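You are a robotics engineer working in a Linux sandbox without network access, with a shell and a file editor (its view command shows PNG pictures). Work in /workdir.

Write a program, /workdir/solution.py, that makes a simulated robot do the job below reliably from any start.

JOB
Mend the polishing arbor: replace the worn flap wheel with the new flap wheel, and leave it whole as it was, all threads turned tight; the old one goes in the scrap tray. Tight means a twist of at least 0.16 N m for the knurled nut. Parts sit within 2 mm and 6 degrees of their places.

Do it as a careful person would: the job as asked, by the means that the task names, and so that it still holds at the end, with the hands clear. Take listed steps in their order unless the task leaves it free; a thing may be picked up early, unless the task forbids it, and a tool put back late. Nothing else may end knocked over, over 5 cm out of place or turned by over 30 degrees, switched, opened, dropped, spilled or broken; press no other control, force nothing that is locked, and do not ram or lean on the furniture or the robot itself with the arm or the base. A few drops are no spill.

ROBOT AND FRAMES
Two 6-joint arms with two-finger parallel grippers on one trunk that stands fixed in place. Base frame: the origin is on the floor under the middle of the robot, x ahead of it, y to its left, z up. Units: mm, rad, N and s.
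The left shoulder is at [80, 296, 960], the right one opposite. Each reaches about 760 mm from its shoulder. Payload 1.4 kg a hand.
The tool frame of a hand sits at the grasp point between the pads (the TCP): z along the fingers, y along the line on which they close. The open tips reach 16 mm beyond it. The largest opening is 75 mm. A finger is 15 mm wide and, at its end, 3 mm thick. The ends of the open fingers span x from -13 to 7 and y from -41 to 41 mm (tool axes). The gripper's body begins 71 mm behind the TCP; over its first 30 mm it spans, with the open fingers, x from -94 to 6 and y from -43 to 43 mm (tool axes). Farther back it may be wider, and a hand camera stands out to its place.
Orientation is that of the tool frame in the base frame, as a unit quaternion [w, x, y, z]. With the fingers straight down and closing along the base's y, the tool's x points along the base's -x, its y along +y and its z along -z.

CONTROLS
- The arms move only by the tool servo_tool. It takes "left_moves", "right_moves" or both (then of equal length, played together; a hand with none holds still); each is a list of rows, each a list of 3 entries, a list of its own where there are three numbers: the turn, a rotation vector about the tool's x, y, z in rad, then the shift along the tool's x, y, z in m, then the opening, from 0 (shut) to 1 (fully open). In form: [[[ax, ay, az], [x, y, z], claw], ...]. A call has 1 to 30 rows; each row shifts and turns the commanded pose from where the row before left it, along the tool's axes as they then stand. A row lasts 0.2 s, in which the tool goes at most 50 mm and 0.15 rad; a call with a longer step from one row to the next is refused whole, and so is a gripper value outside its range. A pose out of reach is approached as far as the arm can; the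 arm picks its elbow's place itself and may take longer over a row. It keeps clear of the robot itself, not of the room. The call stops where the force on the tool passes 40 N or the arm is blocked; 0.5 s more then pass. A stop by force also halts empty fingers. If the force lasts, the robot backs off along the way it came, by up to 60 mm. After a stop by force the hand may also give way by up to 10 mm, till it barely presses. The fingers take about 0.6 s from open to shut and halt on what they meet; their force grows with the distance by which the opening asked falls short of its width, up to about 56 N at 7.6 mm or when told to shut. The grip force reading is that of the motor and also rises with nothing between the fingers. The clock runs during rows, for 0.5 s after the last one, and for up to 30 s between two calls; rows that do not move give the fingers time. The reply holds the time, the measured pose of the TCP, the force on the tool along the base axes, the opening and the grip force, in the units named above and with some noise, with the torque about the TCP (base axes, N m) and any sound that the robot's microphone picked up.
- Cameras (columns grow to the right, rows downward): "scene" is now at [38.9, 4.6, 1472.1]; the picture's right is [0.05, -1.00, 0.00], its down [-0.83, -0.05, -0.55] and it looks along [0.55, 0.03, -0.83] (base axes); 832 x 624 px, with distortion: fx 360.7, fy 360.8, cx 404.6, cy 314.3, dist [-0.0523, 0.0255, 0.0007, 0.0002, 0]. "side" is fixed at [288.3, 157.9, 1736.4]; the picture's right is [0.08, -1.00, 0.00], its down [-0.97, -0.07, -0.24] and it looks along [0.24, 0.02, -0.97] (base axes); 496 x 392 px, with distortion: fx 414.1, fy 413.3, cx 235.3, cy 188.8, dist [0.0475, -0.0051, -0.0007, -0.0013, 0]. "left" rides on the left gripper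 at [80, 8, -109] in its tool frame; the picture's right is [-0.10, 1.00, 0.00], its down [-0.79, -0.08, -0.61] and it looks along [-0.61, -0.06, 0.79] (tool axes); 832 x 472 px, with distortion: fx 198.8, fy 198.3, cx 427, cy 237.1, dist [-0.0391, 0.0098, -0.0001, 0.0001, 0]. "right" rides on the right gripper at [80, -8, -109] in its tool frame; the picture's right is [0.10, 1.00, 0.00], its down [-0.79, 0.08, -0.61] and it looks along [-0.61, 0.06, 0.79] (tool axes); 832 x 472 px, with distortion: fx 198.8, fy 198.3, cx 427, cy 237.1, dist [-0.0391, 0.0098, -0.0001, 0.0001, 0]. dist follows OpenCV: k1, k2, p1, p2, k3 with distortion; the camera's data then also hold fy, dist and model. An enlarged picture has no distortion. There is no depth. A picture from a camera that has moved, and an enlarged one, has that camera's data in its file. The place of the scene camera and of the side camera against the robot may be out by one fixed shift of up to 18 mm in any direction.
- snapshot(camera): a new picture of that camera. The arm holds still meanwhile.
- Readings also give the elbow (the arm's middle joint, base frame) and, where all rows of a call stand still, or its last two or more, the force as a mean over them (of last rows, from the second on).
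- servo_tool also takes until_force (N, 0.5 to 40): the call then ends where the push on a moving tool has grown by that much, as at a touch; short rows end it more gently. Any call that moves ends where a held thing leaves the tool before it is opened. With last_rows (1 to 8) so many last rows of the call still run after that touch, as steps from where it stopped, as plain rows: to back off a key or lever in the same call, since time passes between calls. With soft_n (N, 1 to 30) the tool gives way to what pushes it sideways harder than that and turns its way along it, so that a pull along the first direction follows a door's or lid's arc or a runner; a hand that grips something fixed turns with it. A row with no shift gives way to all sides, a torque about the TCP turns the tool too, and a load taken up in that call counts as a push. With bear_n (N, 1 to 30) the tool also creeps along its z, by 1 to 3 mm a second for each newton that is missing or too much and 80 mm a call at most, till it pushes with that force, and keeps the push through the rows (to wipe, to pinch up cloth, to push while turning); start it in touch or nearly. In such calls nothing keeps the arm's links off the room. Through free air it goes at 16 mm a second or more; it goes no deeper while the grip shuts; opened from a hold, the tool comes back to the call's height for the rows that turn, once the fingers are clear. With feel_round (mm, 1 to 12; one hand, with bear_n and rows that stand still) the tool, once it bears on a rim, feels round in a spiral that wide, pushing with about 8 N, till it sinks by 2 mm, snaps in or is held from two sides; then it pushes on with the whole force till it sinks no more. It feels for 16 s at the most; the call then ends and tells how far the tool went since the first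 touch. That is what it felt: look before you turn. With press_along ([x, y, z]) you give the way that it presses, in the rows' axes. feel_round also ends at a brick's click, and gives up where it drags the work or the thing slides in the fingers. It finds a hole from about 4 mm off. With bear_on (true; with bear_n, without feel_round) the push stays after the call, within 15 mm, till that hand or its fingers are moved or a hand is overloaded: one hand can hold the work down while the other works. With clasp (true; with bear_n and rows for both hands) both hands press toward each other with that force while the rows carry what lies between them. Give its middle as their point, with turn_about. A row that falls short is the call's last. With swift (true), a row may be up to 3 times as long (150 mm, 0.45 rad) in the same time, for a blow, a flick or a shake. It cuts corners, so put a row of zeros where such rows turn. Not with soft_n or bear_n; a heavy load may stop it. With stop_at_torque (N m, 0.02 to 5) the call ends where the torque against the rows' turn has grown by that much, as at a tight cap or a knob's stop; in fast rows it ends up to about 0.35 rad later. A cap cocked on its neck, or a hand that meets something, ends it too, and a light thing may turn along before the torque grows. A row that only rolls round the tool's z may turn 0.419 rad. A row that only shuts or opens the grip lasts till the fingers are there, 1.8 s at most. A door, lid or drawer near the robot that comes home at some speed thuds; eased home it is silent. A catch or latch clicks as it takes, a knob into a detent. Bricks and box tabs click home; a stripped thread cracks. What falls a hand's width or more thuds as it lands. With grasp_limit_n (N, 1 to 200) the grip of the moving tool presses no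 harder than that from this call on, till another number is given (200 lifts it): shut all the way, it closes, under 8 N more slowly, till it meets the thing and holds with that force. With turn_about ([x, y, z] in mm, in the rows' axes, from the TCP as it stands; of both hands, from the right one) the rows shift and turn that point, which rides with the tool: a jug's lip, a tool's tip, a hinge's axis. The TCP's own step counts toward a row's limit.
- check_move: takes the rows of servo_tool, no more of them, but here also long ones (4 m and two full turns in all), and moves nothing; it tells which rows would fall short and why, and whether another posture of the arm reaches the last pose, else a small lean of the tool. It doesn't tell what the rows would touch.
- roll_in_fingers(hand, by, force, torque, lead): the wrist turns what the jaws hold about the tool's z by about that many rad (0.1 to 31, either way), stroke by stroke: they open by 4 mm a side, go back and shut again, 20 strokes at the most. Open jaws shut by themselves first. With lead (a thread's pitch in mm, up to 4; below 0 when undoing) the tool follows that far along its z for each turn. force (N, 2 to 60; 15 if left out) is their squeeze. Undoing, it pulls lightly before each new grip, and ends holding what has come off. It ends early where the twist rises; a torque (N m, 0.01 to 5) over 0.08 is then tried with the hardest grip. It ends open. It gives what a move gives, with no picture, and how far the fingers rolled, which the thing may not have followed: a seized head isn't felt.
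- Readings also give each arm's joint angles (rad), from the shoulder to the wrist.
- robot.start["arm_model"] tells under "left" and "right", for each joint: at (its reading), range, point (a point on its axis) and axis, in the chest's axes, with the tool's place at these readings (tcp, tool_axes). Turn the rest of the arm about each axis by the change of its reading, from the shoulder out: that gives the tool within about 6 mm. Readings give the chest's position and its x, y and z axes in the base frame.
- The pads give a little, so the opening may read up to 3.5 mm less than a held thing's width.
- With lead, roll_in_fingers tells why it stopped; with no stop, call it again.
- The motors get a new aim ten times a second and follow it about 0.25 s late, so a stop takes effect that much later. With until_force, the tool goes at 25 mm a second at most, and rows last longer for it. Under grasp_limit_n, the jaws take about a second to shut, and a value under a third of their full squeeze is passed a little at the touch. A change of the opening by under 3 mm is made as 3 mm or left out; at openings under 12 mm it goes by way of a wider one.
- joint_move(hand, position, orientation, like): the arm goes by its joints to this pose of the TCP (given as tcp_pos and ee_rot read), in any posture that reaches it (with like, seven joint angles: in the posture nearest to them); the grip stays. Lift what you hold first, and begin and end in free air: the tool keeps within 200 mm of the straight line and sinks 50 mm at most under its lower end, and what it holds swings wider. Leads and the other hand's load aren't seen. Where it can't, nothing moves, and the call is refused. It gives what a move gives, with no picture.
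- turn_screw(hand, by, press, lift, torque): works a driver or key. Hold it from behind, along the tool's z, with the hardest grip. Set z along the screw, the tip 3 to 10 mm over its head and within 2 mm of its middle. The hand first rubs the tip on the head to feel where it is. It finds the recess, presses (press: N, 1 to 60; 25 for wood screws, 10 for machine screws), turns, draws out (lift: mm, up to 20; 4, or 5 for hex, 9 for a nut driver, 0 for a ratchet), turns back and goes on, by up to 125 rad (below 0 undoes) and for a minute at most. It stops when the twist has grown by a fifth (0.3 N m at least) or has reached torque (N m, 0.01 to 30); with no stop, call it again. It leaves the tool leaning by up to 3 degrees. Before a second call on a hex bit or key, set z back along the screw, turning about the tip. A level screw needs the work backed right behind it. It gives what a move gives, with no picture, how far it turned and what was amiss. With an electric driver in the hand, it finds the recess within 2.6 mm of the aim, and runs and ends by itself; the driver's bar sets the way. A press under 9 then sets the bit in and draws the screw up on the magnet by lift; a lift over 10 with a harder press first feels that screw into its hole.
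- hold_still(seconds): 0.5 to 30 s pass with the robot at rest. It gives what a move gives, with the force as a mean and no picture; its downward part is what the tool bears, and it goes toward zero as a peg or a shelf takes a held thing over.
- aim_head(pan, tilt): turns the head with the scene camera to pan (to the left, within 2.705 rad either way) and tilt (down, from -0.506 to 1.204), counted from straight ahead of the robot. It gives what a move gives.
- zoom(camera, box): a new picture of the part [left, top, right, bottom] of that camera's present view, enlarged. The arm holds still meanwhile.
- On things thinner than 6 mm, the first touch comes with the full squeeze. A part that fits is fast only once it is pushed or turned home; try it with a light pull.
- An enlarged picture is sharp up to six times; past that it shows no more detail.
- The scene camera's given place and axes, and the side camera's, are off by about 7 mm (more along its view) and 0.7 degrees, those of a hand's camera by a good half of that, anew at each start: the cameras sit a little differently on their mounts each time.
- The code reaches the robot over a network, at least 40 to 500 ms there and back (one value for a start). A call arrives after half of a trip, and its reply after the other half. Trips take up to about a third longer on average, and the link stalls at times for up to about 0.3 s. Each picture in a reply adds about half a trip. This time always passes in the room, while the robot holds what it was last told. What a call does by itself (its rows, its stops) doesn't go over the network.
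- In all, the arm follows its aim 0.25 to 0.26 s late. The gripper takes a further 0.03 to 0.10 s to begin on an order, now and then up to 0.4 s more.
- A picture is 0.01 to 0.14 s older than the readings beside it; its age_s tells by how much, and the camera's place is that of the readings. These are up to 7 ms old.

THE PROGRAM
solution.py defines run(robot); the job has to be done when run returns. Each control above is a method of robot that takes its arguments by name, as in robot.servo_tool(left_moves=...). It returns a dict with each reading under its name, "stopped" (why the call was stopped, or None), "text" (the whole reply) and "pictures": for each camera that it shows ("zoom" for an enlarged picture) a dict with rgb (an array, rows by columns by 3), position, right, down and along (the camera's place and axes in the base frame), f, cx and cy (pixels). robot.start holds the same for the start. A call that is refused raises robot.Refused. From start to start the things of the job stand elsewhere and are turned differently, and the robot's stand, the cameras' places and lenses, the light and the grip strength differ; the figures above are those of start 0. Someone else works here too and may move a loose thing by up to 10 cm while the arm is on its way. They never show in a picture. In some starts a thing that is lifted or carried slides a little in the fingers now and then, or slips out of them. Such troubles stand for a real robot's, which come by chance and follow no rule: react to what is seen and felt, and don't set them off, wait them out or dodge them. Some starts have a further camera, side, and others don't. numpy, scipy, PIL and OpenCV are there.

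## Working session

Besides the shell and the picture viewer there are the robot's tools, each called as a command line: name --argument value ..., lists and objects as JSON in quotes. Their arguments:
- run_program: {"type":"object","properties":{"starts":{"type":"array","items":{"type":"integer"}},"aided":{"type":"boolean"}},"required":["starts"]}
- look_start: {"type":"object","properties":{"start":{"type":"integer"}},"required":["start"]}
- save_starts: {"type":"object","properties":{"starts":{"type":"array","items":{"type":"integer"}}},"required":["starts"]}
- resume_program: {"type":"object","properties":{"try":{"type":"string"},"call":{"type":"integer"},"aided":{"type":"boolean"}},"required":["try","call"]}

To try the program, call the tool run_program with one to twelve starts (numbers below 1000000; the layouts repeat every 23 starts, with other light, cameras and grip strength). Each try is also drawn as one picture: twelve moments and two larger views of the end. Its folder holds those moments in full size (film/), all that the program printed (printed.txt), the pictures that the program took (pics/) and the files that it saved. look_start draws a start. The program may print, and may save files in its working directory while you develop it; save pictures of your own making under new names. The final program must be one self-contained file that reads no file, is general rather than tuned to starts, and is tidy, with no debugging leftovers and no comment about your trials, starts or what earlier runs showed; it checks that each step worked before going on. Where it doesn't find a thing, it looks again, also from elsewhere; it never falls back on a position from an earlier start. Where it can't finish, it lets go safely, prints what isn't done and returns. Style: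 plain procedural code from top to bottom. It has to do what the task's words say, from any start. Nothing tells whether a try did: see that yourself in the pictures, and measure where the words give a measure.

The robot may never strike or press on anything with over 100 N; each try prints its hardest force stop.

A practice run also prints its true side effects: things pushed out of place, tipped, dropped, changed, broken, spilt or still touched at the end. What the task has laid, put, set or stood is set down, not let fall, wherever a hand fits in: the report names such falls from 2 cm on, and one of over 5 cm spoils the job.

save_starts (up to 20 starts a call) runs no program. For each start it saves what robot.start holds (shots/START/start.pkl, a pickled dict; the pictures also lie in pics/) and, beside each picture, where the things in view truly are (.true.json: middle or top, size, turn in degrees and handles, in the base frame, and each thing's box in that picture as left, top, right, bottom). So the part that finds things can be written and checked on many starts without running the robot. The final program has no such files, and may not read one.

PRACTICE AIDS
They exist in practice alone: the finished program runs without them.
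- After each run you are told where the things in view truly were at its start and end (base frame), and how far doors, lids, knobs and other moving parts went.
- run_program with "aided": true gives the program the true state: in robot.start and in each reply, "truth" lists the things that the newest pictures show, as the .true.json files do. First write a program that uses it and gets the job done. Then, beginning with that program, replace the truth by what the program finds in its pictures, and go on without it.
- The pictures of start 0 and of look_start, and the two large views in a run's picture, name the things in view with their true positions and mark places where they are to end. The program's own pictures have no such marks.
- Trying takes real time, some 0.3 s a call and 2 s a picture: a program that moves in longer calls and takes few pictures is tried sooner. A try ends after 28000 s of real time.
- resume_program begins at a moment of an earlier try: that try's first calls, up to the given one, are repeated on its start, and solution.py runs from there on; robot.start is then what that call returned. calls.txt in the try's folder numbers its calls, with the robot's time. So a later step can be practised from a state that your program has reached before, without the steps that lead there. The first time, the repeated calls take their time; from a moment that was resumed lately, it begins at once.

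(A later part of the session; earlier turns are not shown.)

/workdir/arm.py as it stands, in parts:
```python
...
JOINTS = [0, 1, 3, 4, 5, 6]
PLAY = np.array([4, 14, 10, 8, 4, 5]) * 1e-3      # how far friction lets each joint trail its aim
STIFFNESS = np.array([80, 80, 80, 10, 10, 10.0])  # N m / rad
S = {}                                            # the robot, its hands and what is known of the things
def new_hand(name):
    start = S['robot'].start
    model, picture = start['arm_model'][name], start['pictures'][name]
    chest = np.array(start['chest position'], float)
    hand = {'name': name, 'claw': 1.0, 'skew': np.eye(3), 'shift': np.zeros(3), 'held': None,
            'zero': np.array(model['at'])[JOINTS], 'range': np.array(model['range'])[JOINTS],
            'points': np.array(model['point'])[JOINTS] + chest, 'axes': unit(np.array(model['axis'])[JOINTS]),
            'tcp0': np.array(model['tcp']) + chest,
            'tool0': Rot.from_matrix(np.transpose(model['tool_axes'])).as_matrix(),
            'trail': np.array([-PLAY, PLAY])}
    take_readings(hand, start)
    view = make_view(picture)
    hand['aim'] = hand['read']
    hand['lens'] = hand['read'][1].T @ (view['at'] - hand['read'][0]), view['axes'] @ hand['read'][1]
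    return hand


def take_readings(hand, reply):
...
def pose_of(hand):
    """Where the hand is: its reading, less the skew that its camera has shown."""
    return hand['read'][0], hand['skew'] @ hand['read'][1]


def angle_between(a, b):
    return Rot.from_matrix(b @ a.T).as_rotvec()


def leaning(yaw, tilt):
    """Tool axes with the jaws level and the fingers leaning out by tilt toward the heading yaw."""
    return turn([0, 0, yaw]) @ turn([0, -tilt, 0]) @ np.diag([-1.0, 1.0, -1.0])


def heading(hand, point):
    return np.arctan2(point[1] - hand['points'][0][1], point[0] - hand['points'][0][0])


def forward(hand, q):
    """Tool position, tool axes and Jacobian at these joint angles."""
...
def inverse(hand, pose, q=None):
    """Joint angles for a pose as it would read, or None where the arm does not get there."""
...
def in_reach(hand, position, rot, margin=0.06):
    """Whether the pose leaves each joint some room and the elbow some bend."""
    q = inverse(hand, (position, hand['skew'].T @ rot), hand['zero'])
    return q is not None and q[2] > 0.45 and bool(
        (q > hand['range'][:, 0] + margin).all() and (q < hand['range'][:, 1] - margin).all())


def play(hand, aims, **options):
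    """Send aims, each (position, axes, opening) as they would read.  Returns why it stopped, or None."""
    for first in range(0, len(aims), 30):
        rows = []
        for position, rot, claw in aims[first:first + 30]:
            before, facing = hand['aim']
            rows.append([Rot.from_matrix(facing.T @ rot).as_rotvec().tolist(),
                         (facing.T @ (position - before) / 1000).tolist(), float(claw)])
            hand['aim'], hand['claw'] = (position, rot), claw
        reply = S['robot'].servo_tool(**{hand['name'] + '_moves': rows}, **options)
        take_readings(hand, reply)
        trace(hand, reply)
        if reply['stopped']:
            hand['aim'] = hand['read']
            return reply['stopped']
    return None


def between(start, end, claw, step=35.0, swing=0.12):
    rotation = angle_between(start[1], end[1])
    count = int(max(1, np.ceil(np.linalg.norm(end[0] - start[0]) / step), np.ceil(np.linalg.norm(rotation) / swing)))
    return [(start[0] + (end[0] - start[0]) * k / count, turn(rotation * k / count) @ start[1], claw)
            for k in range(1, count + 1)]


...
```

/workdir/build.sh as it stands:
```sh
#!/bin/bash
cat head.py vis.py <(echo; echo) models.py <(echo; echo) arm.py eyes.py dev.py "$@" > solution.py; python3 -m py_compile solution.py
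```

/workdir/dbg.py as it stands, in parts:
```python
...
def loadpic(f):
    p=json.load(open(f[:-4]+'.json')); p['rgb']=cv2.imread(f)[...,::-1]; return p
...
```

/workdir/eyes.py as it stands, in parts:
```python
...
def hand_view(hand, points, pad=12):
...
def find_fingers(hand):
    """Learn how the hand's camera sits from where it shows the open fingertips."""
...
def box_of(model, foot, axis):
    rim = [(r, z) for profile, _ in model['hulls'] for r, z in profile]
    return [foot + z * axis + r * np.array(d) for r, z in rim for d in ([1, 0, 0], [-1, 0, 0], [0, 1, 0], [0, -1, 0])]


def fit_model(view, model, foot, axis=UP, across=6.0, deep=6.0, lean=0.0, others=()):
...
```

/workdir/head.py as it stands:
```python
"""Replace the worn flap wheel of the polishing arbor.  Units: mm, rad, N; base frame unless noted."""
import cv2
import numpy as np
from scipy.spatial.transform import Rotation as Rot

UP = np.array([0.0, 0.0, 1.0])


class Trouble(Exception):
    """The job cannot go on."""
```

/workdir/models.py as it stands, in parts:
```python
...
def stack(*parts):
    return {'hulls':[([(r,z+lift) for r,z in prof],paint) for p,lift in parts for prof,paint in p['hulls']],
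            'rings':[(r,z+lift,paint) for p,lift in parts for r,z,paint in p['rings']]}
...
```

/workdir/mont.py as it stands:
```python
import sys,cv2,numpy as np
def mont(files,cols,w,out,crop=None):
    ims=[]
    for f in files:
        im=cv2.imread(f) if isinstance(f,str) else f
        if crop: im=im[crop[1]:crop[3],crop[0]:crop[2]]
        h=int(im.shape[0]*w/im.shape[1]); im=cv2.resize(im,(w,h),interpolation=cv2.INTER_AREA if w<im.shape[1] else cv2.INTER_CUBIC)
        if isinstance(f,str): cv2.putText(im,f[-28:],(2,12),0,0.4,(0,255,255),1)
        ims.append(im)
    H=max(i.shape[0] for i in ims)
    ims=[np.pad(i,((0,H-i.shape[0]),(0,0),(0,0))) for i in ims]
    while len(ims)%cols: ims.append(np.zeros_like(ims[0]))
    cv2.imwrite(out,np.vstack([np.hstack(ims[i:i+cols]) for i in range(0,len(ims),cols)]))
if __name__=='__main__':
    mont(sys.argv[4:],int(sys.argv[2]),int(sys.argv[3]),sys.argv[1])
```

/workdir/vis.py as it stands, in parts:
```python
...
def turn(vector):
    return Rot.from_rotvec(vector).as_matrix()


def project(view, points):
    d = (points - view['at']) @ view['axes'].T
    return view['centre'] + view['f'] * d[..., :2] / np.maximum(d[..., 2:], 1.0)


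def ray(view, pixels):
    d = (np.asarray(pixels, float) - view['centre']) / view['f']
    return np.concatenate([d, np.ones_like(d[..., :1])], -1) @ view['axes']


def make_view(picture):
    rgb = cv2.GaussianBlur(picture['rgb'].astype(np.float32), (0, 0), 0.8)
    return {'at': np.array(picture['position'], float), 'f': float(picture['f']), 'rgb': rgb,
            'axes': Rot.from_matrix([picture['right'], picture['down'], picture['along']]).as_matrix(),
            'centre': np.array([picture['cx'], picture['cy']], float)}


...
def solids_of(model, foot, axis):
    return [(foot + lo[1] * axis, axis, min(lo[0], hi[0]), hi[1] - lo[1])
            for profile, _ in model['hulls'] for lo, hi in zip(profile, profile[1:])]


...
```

View /workdir/v/a.png

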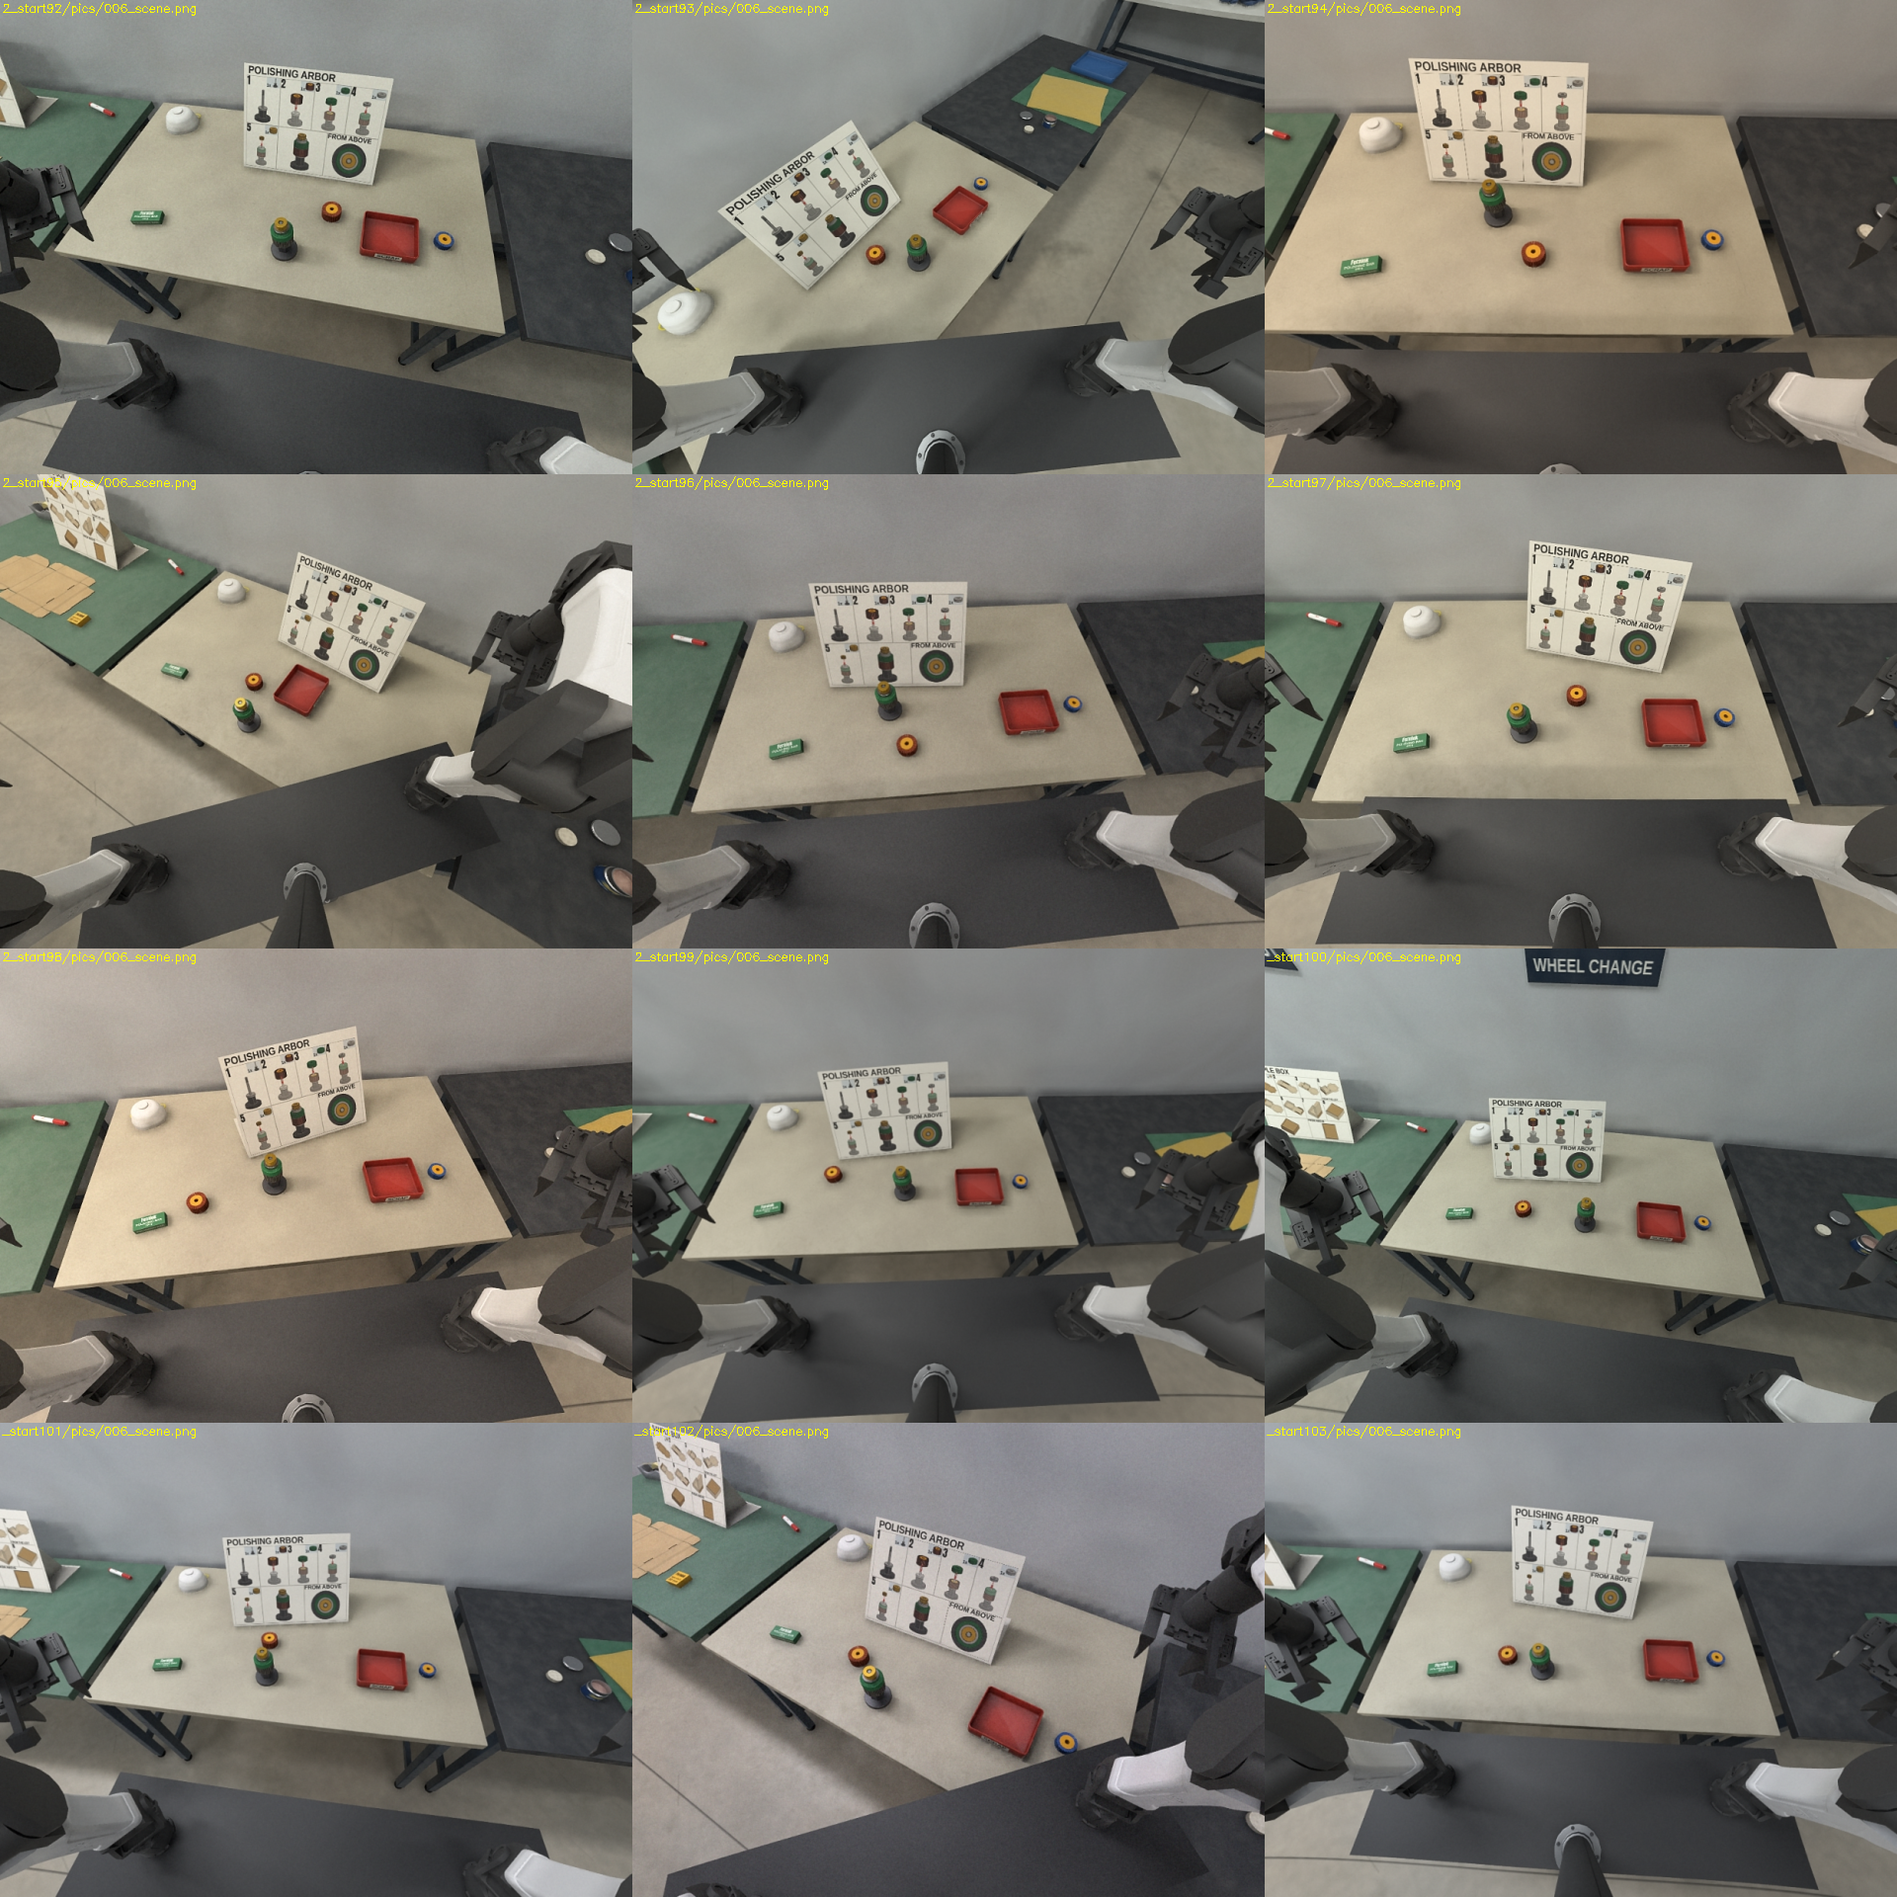

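```bash
cd /workdir && cat > t5.py <<'EOF'
from dbg import *
exec(open('head.py').read());exec(open('vis.py').read())
ims=[]
for d in sorted(glob.glob('runs/012_*')):
    v=make_view(loadpic(d+'/pics/007_zoom.png'))
    xs=np.arange(900,130,-2.); ys=np.arange(620,-520,-2.)
    P=np.stack([*np.meshgrid(xs,ys,indexing='ij'),np.full((len(xs),len(ys)),740.)],-1)
    px=project(v,P).astype(np.float32)
    ims.append(cv2.remap(v['rgb'],px[...,0],px[...,1],cv2.INTER_LINEAR)[...,::-1].astype(np.uint8))
mont(ims,3,570,'v/a.png')
v=make_view(loadpic('runs/012_start96/pics/006_scene.png'))
for p,z in (((835-640,696-480),740),((976-640,693-480),740),((819-640,590-480),1005),((979-640,589-480),1005)):
    r=ray(v,np.array(p)*832/640); print(v['at']+r*(z-v['at'][2])/r[2])
EOF
python3 t5.py; python3 mont.py v/b.png 4 420 runs/012_start{92,96,101,102}/pics/00[89]_zoom.png
```

```text
[587.51 318.22 740.  ]
[ 564.11 -127.21  740.  ]
[ 735.71  286.27 1005.  ]
[ 706.86 -132.77 1005.  ]
```

View /workdir/v/a.png

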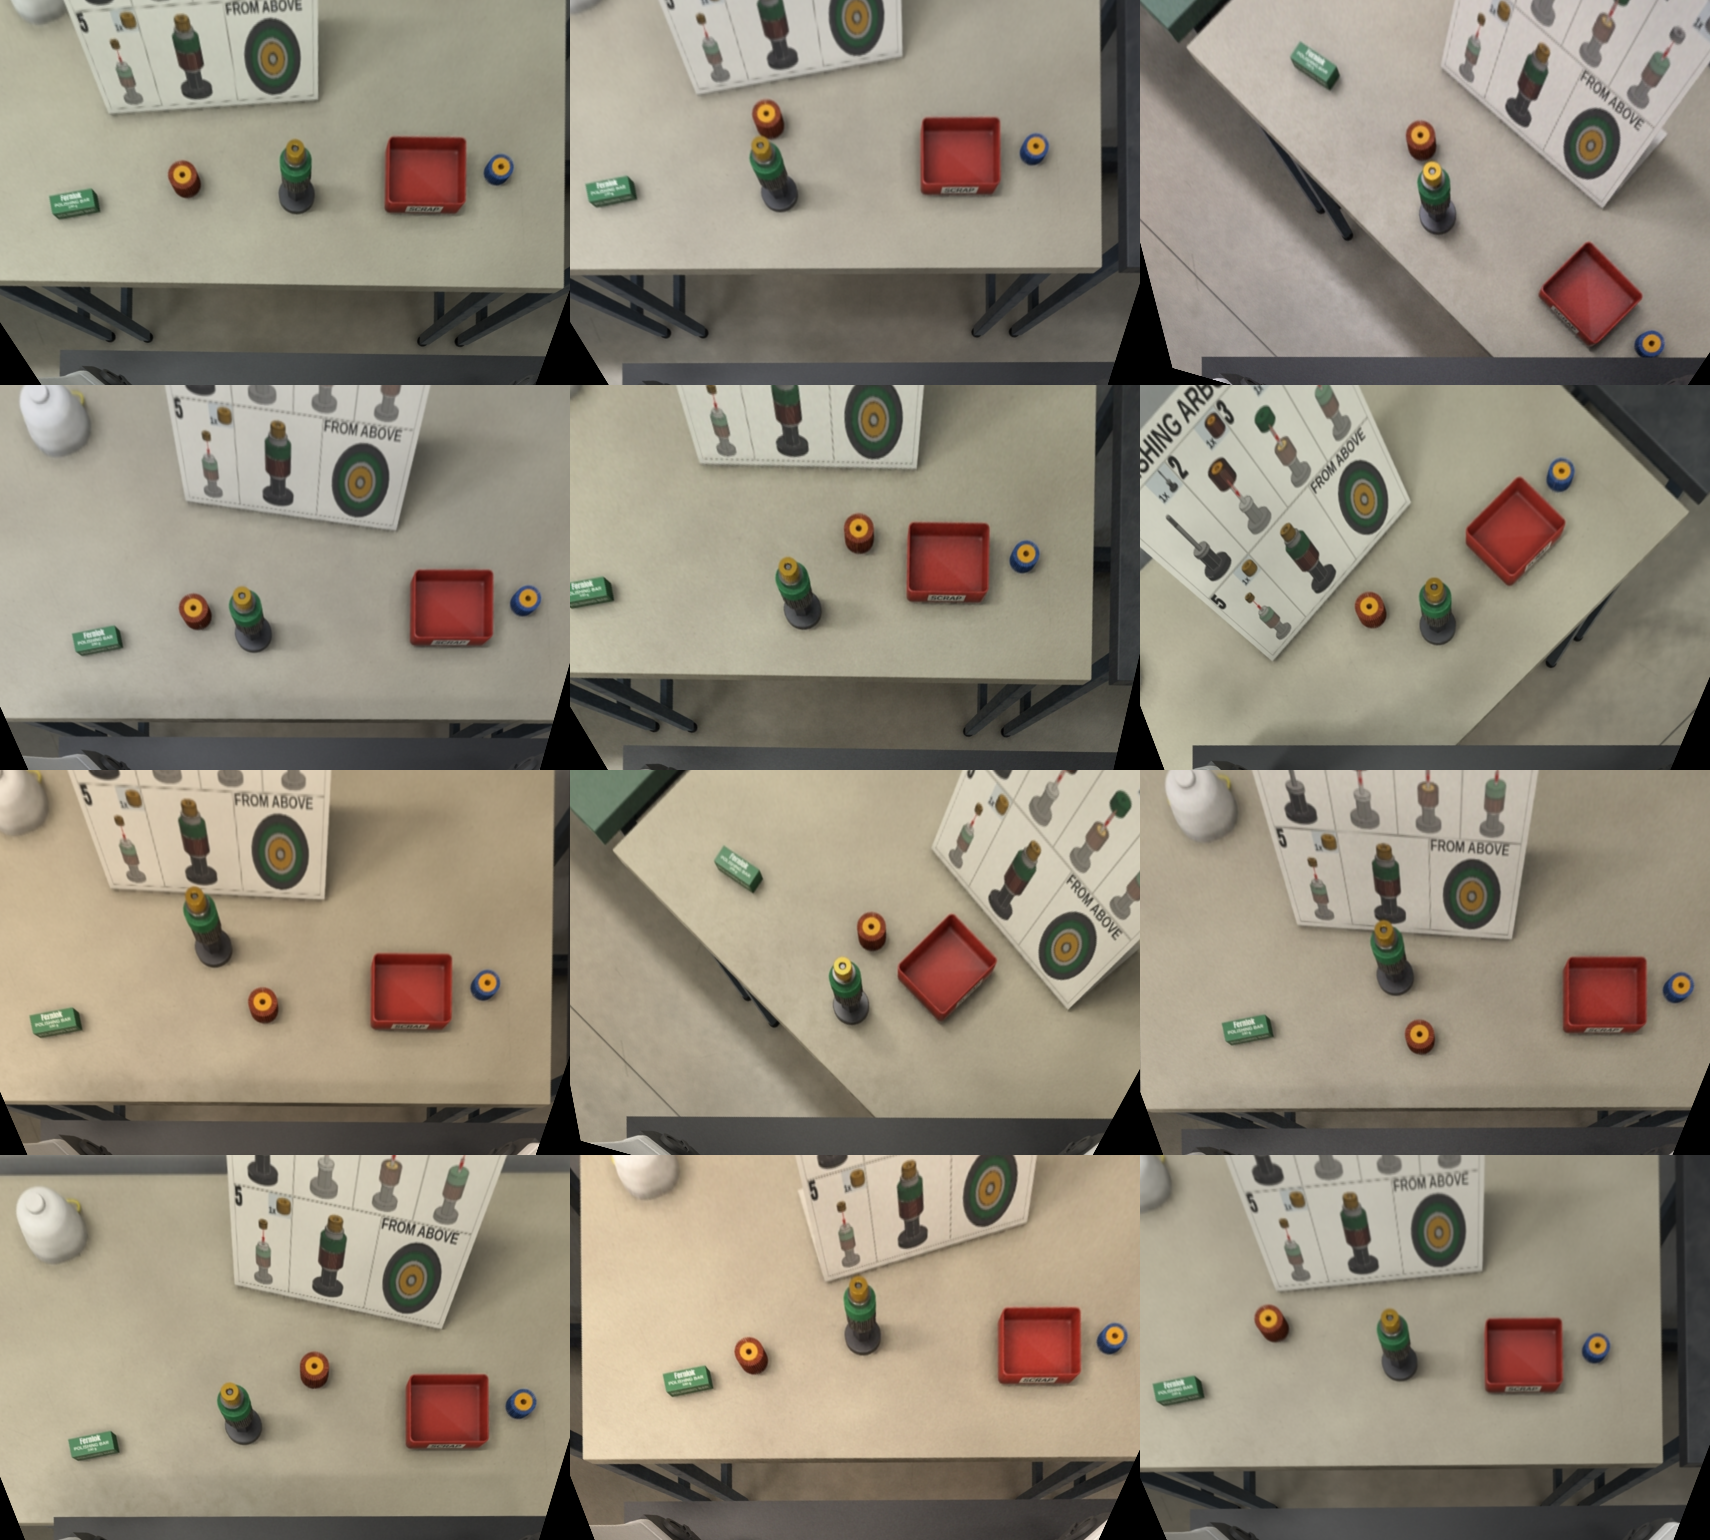

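View /workdir/v/b.png

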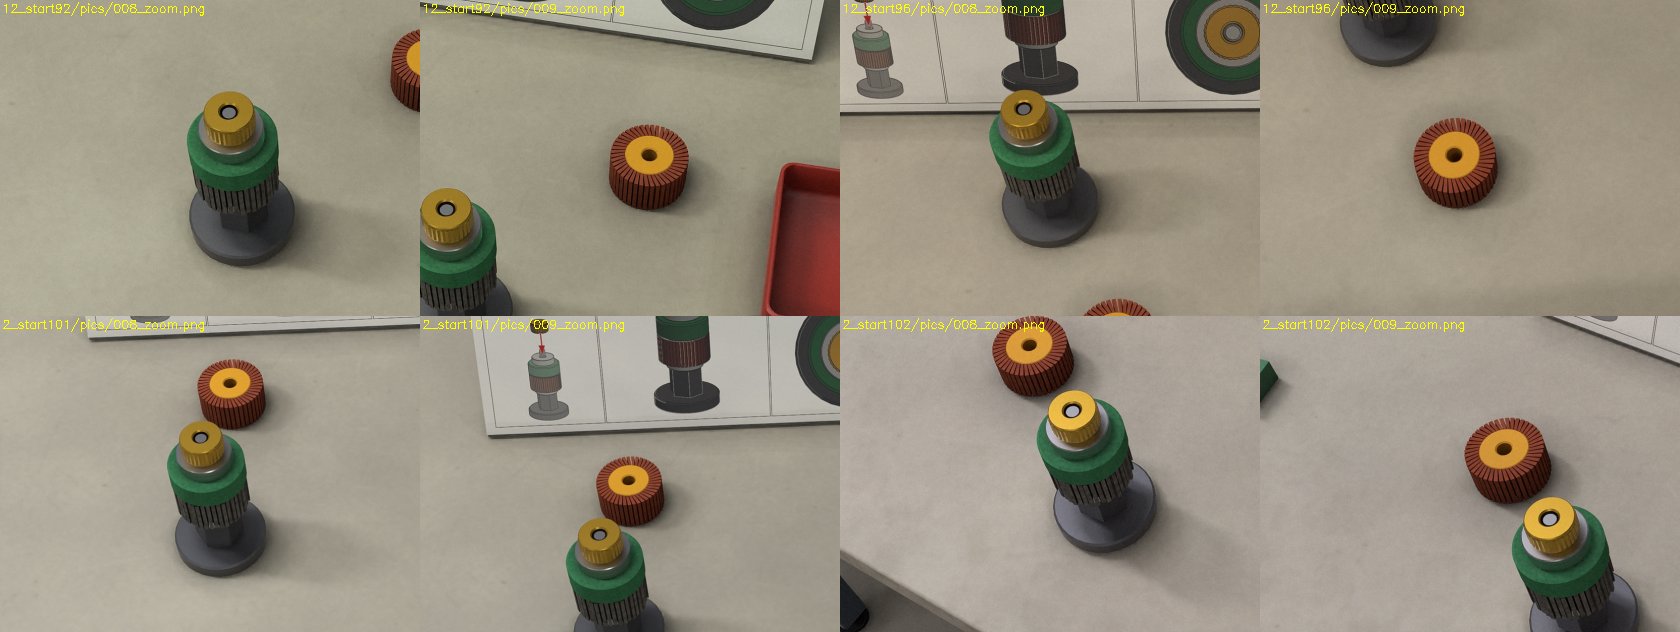

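```bash
cd /workdir
cp arm.py arm_old.py
python3 - <<'EOF'
s=open('arm.py').read()
i=s.index('def play(')
s=s[:i]+'''def between(start, end, step=45.0, swing=0.14):
    """Poses along the straight way from one pose to another."""
    rotation = angle_between(start[1], end[1])
    count = int(max(1, np.ceil(np.linalg.norm(end[0] - start[0]) / step), np.ceil(np.linalg.norm(rotation) / swing)))
    return [(start[0] + (end[0] - start[0]) * k / count, turn(rotation * k / count) @ start[1])
            for k in range(1, count + 1)]


def play(hand, aims):
    """Send aims, each a pose as it would read, or a number for the opening."""
    rows = []
    for aim in aims:
        if np.isscalar(aim):
            hand['claw'] = float(aim)
            rows.append([[0, 0, 0], [0, 0, 0], hand['claw']])
            continue
        for position, rot in between(hand['aim'], aim, 49, 0.149):
            before, facing = hand['aim']
            rows.append([Rot.from_matrix(facing.T @ rot).as_rotvec().tolist(),
                         (facing.T @ (position - before) / 1000).tolist(), hand['claw']])
            hand['aim'] = position, rot
    for first in range(0, len(rows), 30):
        reply = S['robot'].servo_tool(**{hand['name'] + '_moves': rows[first:first + 30]})
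        take_readings(hand, reply)
        trace(hand, reply)
        if reply['stopped']:
            hand['claw'] = rows[first][2]
            rebase(hand)
            raise Slip(reply['stopped'])


def rebase(hand):
    """Make the commanded pose that which the hand reads."""
    position, rot = hand['read']
    x, y, z, w = Rot.from_matrix(rot).as_quat()
    reply = S['robot'].joint_move(hand=hand['name'], position=position.tolist(), orientation=[w, x, y, z],
                                  like=np.insert(hand['q'], 2, 0).tolist())
    hand['aim'] = position, rot
    take_readings(hand, reply)
    trace(hand, reply)


def joints_at(hand, pose, q=None):
    q = inverse(hand, pose, q)
    if q is None:
        raise Trouble('a pose is out of reach')
    return q


def leading(hand, poses, force=0.0):
    """Aims that take the hand through poses against the joints' friction while it presses down with a force."""
    q, lead, aims = joints_at(hand, hand['read']), np.zeros(6), []
    for pose in poses:
        before, q = q, joints_at(hand, pose, q)
        lead = np.clip(lead + 3 * (q - before), -PLAY, PLAY)
        load = forward(hand, q)[2].T @ [0, 0, -force / 1000, 0, 0, 0]
        aims.append(forward(hand, q + lead + load / STIFFNESS)[:2])
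    return aims


def glide(hand, *poses, step=12.0):
    """Go straight from pose to pose."""
    way = [hand['read']]
    for position, rot in poses:
        way += between(way[-1], (np.array(position, float), hand['skew'].T @ rot), step, 0.12)
    play(hand, leading(hand, way[1:]))


def nudge(hand, shift, high):
    """Shift the hand a little by the shoulder and two wrist joints, which break free most finely."""
    q = joints_at(hand, hand['read'])
    use = [1, 3, 4] if abs(shift[2]) > high else [3, 4]
    step = np.zeros(6)
    step[use] = np.linalg.solve(forward(hand, q)[2][:len(use), use], shift[:len(use)])
    lead = np.sign(step) * np.maximum(0.8 * PLAY, np.sign(step) * (joints_at(hand, hand['aim']) - q))
    play(hand, [forward(hand, q + np.where(abs(step) > 0.0015, step + np.clip(lead, -2.5 * PLAY, 2.5 * PLAY), 0))[:2]])
    note('      want', np.round(step * 1000), 'got', np.round((joints_at(hand, hand['read']) - q) * 1000), 'lead', np.round((joints_at(hand, hand['aim'])-joints_at(hand, hand['read'])) * 1000))


def settle(hand, position, rot, across=1.2, high=1.5, tries=6):
    """Bring the hand to a pose by its readings."""
    for _ in range(tries):
        here, facing = pose_of(hand)
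        left = position - here
        note('    left', left, np.degrees(angle_between(facing, rot)))
        if np.hypot(*left[:2]) > 4 or abs(left[2]) > 6 or np.linalg.norm(angle_between(facing, rot)) > 0.035:
            glide(hand, (position, rot))
        elif np.hypot(*left[:2]) > across or abs(left[2]) > high:
            nudge(hand, left, high)
        else:
            break


def sink(hand, depth, step=8.0, base=None):
    """Go down by a depth; returns how much of it is left."""
    here, facing = pose_of(hand)
    goal = (here if base is None else np.r_[base[0][:2], here[2]]) - depth * UP
    glide(hand, (goal, facing if base is None else base[1]), step=step)
    return pose_of(hand)[0][2] - goal[2]


def let_go(hand, claw):
    """Take the load off the joints and open."""
    play(hand, [hand['read'], hand['read'], claw])
    hand['held'] = None


'''
s=s.replace("""'tool0': Rot.from_matrix(np.transpose(model['tool_axes'])).as_matrix(),
            'trail': np.array([-PLAY, PLAY])}""","""'tool0': Rot.from_matrix(np.transpose(model['tool_axes'])).as_matrix()}""")
s=s.replace("PLAY = np.array([4, 14, 10, 8, 4, 5])","PLAY = np.array([4, 14, 13, 8, 5, 5])")
open('arm.py','w').write(s)
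h=open('head.py').read()
h=h.rstrip()+'''


class Slip(Exception):
    """A step did not work and may be tried anew."""


'''
open('head.py','w').write(h)
EOF
cat > models.py <<'EOF'
# ---------------------------------------------------------------- the things

def disc(radius, height, bevel, z=0):
    return [(radius - bevel, z), (radius, z + bevel), (radius, z + height - bevel), (radius - bevel, z + height)]


TABLE, SHAFT = 740.0, 127.0
BODY = {'hulls': [(disc(36, 12, 1), 'dark'), ([(15, 12), (15, 46)], None), ([(20, 46), (20, 52)], None),
                  ([(5, 52), (5, SHAFT)], 'any')], 'rings': []}
PARTS = {
    'nut': {'hulls': [(disc(15, 16, 1), 'warm')], 'rings': [(6.2, 16, 'any')],
            'width': 30, 'height': 16, 'seat': 113, 'tips': 4},
    'flange': {'hulls': [(disc(20, 11, 0.6), 'grey')], 'rings': [],
               'width': 40, 'height': 11, 'seat': 102, 'tips': 2},
    'fleece wheel': {'hulls': [(disc(27.7, 20, 1.6), 'green')], 'rings': [],
                     'width': 56, 'height': 20, 'seat': 82, 'tips': 5},
    'worn wheel': {'hulls': [([(27.5, 0), (27.5, 30)], 'dark')], 'rings': [],
                   'width': 56, 'height': 30, 'seat': 52, 'tips': 7},
    'new wheel': {'hulls': [([(27.7, 0), (27.7, 30)], 'dark')], 'rings': [(17, 30, 'light'), (6.2, 30, 'dark')],
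                  'width': 56, 'height': 30, 'seat': 52, 'tips': 7}}


def arbor_model(names):
    """The arbor with these parts on it."""
    parts = [(BODY, 0)] + [(PARTS[name], PARTS[name]['seat']) for name in names]
    return {'hulls': [([(r, z + lift) for r, z in profile], paint)
                      for part, lift in parts for profile, paint in part['hulls']],
            'rings': [(r, z + lift, paint) for part, lift in parts for r, z, paint in part['rings']]}
EOF
cat > job.py <<'EOF'
# ---------------------------------------------------------------- getting about

# Balls (x, y, z, radius in the tool frame) that cover the open fingers, the gripper's body and the camera.
BALLS = np.array([[0, 42, 5, 12], [0, -42, 5, 12], [-15, 45, -35, 24], [-15, -45, -35, 24],
                  [-20, 30, -90, 35], [-20, -30, -90, 35], [-70, 30, -90, 35], [-70, -30, -90, 35],
                  [85, 0, -118, 32], [45, 0, -135, 28]], float)


def grasp_pose(foot, tips, yaw, tilt):
    """The pose with the pads on either side of an upright axis and the fingertips so far above its foot."""
    out = np.array([np.cos(yaw), np.sin(yaw), 0])
    return (foot + (tips + 15 * np.cos(tilt) + 7 * np.sin(tilt)) * UP - (15 * np.sin(tilt) - 2.5) * out,
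            leaning(yaw, tilt))


def raised(pose, height):
    return pose[0] + height * UP, pose[1]


def room_beside_arbor(pose):
    centres = pose[0] + BALLS[:, :3] @ pose[1].T - S['arbor']
    return (np.hypot(np.maximum(np.hypot(*centres[:, :2].T) - 30, 0), np.maximum(centres[:, 2] - SHAFT, 0))
            - BALLS[:, 3]).min()


def travel_height():
    return S['arbor'][2] + SHAFT + 45


def choose_lean(hand, foot, tips):
    """The yaw and tilt, with their cost, in which the hand best gets down to a foot on the table, or None."""
    options = [(abs(swing) + 3 * abs(tilt - 0.44), heading(hand, foot) + swing, tilt)
               for swing in np.arange(-1.05, 1.1, 0.15) for tilt in (0.35, 0.44, 0.52, 0.61, 0.7, 0.78)]
    for cost, yaw, tilt in sorted(options):
        pose = grasp_pose(foot, tips, yaw, tilt)
        if room_beside_arbor(pose) > 18 and all(
                in_reach(hand, *raised(pose, up)) for up in (0, travel_height() - pose[0][2])):
            return yaw, tilt, cost
    return None


def travel(hand, pose):
    """Go to a pose over the top of the arbor."""
    here, facing = pose_of(hand)
    if np.hypot(*(pose[0] - here)[:2]) < 30 and np.linalg.norm(angle_between(facing, pose[1])) < 0.2:
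        return glide(hand, pose, step=25)
    level = travel_height()
    glide(hand, raised((here, facing), max(level - here[2], 0)), raised(pose, max(level - pose[0][2], 0)), pose, step=28)


def rest(hand):
    """Take the hand out of the way and out of the scene camera's view."""
    spot = np.array([230, 470 * np.sign(hand['points'][0][1]), 1040.0])
    here, facing = pose_of(hand)
    glide(hand, raised((here, facing), max(travel_height() - here[2], 0)), (spot, leaning(heading(hand, spot), 0.3)), step=42)


# ---------------------------------------------------------------- seeing with the hand

def held_solids(hand):
    if not hand['held']:
        return []
    name, foot, axis = hand['held']
    here, facing = pose_of(hand)
    return solids_of(PARTS[name], here + facing @ foot, facing @ axis)


def see_arbor(hand, across=6.0):
    """Find the arbor anew, and from its lean the hand's skew."""
    model = arbor_model([name for name in S['on'] if name != 'nut'])
    others = held_solids(hand)
    if 'nut' in S['on']:
        others = others + solids_of(PARTS['nut'], S['arbor'] + (PARTS['nut']['seat'] + S['rise']) * UP, UP)
    view = hand_view(hand, box_of(model, S['arbor'], UP) + [S['arbor'] + 150 * UP], 20)
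    foot, axis, share = fit_model(view, model, S['arbor'], UP, across, across, 0.08, others)
    foot, axis, share = fit_model(view, model, foot, axis, 0, across, 0.08, others)
    if share < 0.45:
        raise Slip('the arbor is not where it was')
    if 'nut' in S['on']:
        seat = foot + PARTS['nut']['seat'] * axis
        nut, _, share = fit_model(view, PARTS['nut'], seat + S['rise'] * axis, axis, 3, 2)
        S['rise'] = (nut - seat) @ axis
        note('nut rise', S['rise'], 'off', nut - seat - S['rise'] * axis, share)
    fix, here = turn(np.cross(axis, UP)), pose_of(hand)[0]
    hand['skew'] = fix @ hand['skew']
    S['arbor'] = here + fix @ (foot - here)
    note('arbor', S['arbor'], 'skew', np.degrees(angle_between(np.eye(3), hand['skew'])))


def see_part(hand, name, foot, across):
    view = hand_view(hand, box_of(PARTS[name], foot, UP), 12 + across)
    foot, axis, share = fit_model(view, PARTS[name], foot, UP, across, min(across, 12), 0.04)
    if share < 0.4:
        raise Slip('the %s is not where it was' % name)
    return foot


def see_held(hand):
    """Find how the held part sits in the fingers."""
    name, foot, axis = hand['held']
    here, facing = pose_of(hand)
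    view = hand_view(hand, box_of(PARTS[name], here + facing @ foot, facing @ axis), 12)
    foot, axis, share = fit_model(view, PARTS[name], here + facing @ foot, facing @ axis, 6, 4, 0.06)
    hand['held'] = name, facing.T @ (foot - here), facing.T @ axis
    note('held', *hand['held'])


# ---------------------------------------------------------------- parts

def close_on(hand, name, foot):
    play(hand, [0.0])
    if abs(hand['width'] + 1 - PARTS[name]['width']) > 5:
        raise Slip('the fingers missed the %s' % name)
    here, facing = pose_of(hand)
    hand['held'] = name, facing.T @ (foot - here) * [1, 0, 1], facing.T @ UP


def opening_for(name):
    return min(1.0, (PARTS[name]['width'] + 22) / 75)


def put_down(hand, foot):
    """Set the held part down with its foot at this place."""
    name = hand['held'][0]
    yaw, tilt, _ = choose_lean(hand, foot, PARTS[name]['tips'])
    pose = grasp_pose(foot, PARTS[name]['tips'], yaw, tilt)
    travel(hand, raised(pose, 14))
    for depth in (pose_of(hand)[0][2] - pose[0][2] + 6, 8, 8):
        if sink(hand, depth) > 3.5:
            break
    here, facing = pose_of(hand)
    S['lying'][name] = here + facing @ hand['held'][1]
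    let_go(hand, opening_for(name))
    glide(hand, raised(pose_of(hand), 50))
    note('put', name, S['lying'][name]); tr(name)


def pick_up(hand, name):
    part, foot = PARTS[name], S['lying'][name]
    yaw, tilt, _ = choose_lean(hand, foot, part['tips'])
    play(hand, [1.0])
    travel(hand, grasp_pose(foot, part['height'] + 40, yaw, tilt))
    tr(name)
    foot = see_part(hand, name, foot, 25)
    glide(hand, grasp_pose(foot, part['height'] + 6, yaw, tilt))
    foot = see_part(hand, name, foot, 6)
    settle(hand, *grasp_pose(foot, part['tips'], yaw, tilt), across=2)
    close_on(hand, name, foot)
    del S['lying'][name]
    glide(hand, raised(pose_of(hand), 30))
    tr(name)


def arbor_pose(height, swing=0.0):
    return grasp_pose(S['arbor'], height, S['yaw'] + swing, S['tilt'])


def take_off(hand, name):
    """Take the top part off the shaft."""
    part = PARTS[name]
    seat = part['seat'] + (S['rise'] if name == 'nut' else 0)
    play(hand, [opening_for(name)])
    travel(hand, arbor_pose(SHAFT + 18))
    see_arbor(hand, 10)
    settle(hand, *arbor_pose(seat + part['height'] + 5), across=3, high=4)
    see_arbor(hand, 4)
    settle(hand, *arbor_pose(seat + part['tips']))
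    close_on(hand, name, S['arbor'] + seat * UP)
    tr(name, 'arbor')
    glide(hand, raised(pose_of(hand), SHAFT + 14 - seat), step=7)
    S['on'].remove(name)
    tr(name, 'arbor')
    see_held(hand)
    see_arbor(hand)


def plan_strokes(hand):
    """Choose the hand's lean at the arbor and the widest swing about it that the arm can make."""
    S['yaw'] = heading(hand, S['arbor'])
    for S['swing'] in (1.05, 0.9, 0.75, 0.6, 0.45):
        for S['tilt'] in (0.44, 0.52, 0.61):
            if all(in_reach(hand, *arbor_pose(height, side * S['swing']), 0.1)
                   for height in (110, SHAFT + 25) for side in (-1, 0, 1)):
                return
    raise Trouble('the arbor is out of reach')


def gauge_strokes(hand):
    """See from the middle and both ends of the swing how far the hand is off its readings."""
    seen = []
    for side in (1, 0, -1):
        swing_to(hand, side * S['swing'], lambda a: (arbor_pose(SHAFT + 16, a)[0], hand['skew'].T @ arbor_pose(0, a)[1]))
        see_arbor(hand, 12)
        seen.append(np.r_[S['arbor'], angle_between(np.eye(3), hand['skew'])])
    S['gauge'] = np.polyfit([1, 0, -1], seen, 2)
    note('gauge', S['gauge'] * [1, 1, 1, 57, 57, 57])


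def swing_to(hand, goal, pose_at, force=0.0, before=(), after=(), step=0.13):
    angles = np.linspace(S['angle'], goal, int(abs(goal - S['angle']) / step) + 2)
    S['angle'] = goal
    play(hand, [*before, *leading(hand, [pose_at(a) for a in angles], force), *after])


def stroke_poses(hand, height):
    """The pose, as it reads, that has the fingertips at a height on the arbor, for each angle of the swing."""
    def gauge(angle):
        return np.polyval(S['gauge'], angle / S['swing'])
    walked = S['arbor'] - gauge(S['angle'])[:3]

    def pose_at(angle):
        position, rot = grasp_pose(gauge(angle)[:3] + walked, height, S['yaw'] + angle, S['tilt'])
        return position, turn(-gauge(angle)[3:]) @ rot
    return pose_at


def follow_gauge(hand):
    hand['skew'] = turn(np.polyval(S['gauge'], S['angle'] / S['swing'])[3:])


def undo_nut(hand):
    nut = PARTS['nut']
    claw = (nut['width'] + 16) / 75
    for count in range(60):
        see_arbor(hand, 5)
        if S['rise'] > 9.0:
            break
        height = nut['seat'] + S['rise'] + nut['tips']
        if count % 4 == 3:
            rebase(hand)
        settle(hand, *arbor_pose(height, S['angle']), across=2, high=2)
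        pose_at = stroke_poses(hand, height)
        swing_to(hand, S['swing'], pose_at, 18 if count == 0 else 7, before=[0.0])
        tr('nut', 'arbor')
        pose_at = stroke_poses(hand, height) if False else pose_at
        swing_to(hand, -S['swing'], lambda a: raised(pose_at(a), 0.5), before=[pose_at(S['angle']), pose_at(S['angle']), claw])


def run(robot):
    S.update(robot=robot, on=['worn wheel', 'fleece wheel', 'flange', 'nut'], rise=0.0, lying={}, angle=0.0)
    L, R = new_hand('left'), new_hand('right')
    trace(L, robot.start)
    S['arbor'] = np.r_[TRUTH['polishing arbor']['centre'][:2], TABLE]
    S['lying']['new wheel'] = np.r_[TRUTH['new flap wheel']['centre'][:2], TABLE]
    tray = np.array(TRUTH['scrap tray']['centre'])
    rest(R)
    plan_strokes(L); note('plan', S['yaw'], S['tilt'], S['swing'])
    travel(L, arbor_pose(SHAFT + 50))
    find_fingers(L)
    see_arbor(L, 20)
    gauge_strokes(L)
    undo_nut(L)
    checkpoint('nutfree', L, R)
    pose_at = stroke_poses(L, 113 + S['rise'] + 4)
    swing_to(L, 0.0, pose_at); follow_gauge(L)
    spots = []
    for x, y, _ in sorted([(x, y, np.hypot(x, y)) for x in range(-60, 61, 10) for y in range(-260, 261, 10)], key=lambda p: p[2]):
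        p = S['arbor'] * [1, 1, 0] + [x, y, TABLE]
        if np.hypot(x, y) > 110 and np.hypot(*(p - tray)[:2]) > 160 and all(np.hypot(*(p - o)[:2]) > 95 for o in spots + list(S['lying'].values())) and choose_lean(L, p, 2):
            spots.append(p)
            if len(spots) == 4: break
    note('spots', spots)
    for name, spot in zip(['nut', 'flange', 'fleece wheel', 'worn wheel'], spots):
        take_off(L, name)
        put_down(L, spot)
        try: see_part(L, name, S['lying'][name], 8)
        except Slip: pass
    travel(L, arbor_pose(SHAFT + 30)); hand_view(L, box_of(BODY, S['arbor'], UP))
    pick_up(L, 'new wheel')
    see_held(L)
    travel(L, arbor_pose(SHAFT + 20))
    see_arbor(L); see_held(L)
    checkpoint('bare', L, R)
    robot.snapshot(camera='scene')
EOF
cat > dev.py <<'EOF'
import pickle
np.set_printoptions(precision=2,suppress=True,linewidth=200)
LOG=open('log.txt','w'); KEPT=[]; TRUTH={}
LONG={'nut':'knurled nut','arbor':'polishing arbor','flange':'arbor flange','worn wheel':'worn flap wheel','new wheel':'new flap wheel','tray':'scrap tray'}
def note(*a): print(*[round(float(x),3) if isinstance(x,(float,np.floating)) else x for x in a],file=LOG,flush=True)
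def trace(hand,reply):
    TRUTH.update({t['name']:t for t in reply.get('truth',[]) if 'centre' in t})
    extra={k:v for k,v in reply.items() if k not in S['robot'].start and 'joints allow' not in k and 'mean' not in k}
    note('   .',reply['t'],hand['name'][0],hand['read'][0],'lag',np.round(hand['read'][0]-hand['aim'][0],1),np.degrees(angle_between(hand['aim'][1],hand['read'][1])).round(1),'w',hand['width'],'F',hand['force'],'M',hand['moment'],reply['stopped'] or '',extra or '')
def keep(view,model,args,found):
    v=dict(view); v['rgb']=cv2.imencode('.jpg',view['rgb'].round().astype(np.uint8),[cv2.IMWRITE_JPEG_QUALITY,96,cv2.IMWRITE_JPEG_SAMPLING_FACTOR,cv2.IMWRITE_JPEG_SAMPLING_FACTOR_444])[1]
    if 'covered' in v: v['covered']=cv2.imencode('.png',v['covered'])[1]
    pickle.dump((v,model,args,found),open('fits.pkl','ab'))
    note('   fit#%d'%len(KEPT),np.array(args[0],float),'->',found[0],np.degrees(found[1][:2]),found[2]); KEPT.append(1)
def tr(*names):
    ts=[(n,TRUTH.get(LONG.get(n,n))) for n in names]
    if TRUTH: note('   truth',*['%s %s y%d t%d;'%(n,[int(v) for v in t['centre']],t['yaw'],t['tilt']) for n,t in ts if t])
def checkpoint(tag,*hands):
    pickle.dump(({k:v for k,v in S.items() if k!='robot'},hands),open('state_%s.pkl'%tag,'wb')); note('CHECKPOINT',tag)


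EOF
./build.sh job.py
```

```text
(no output)
```

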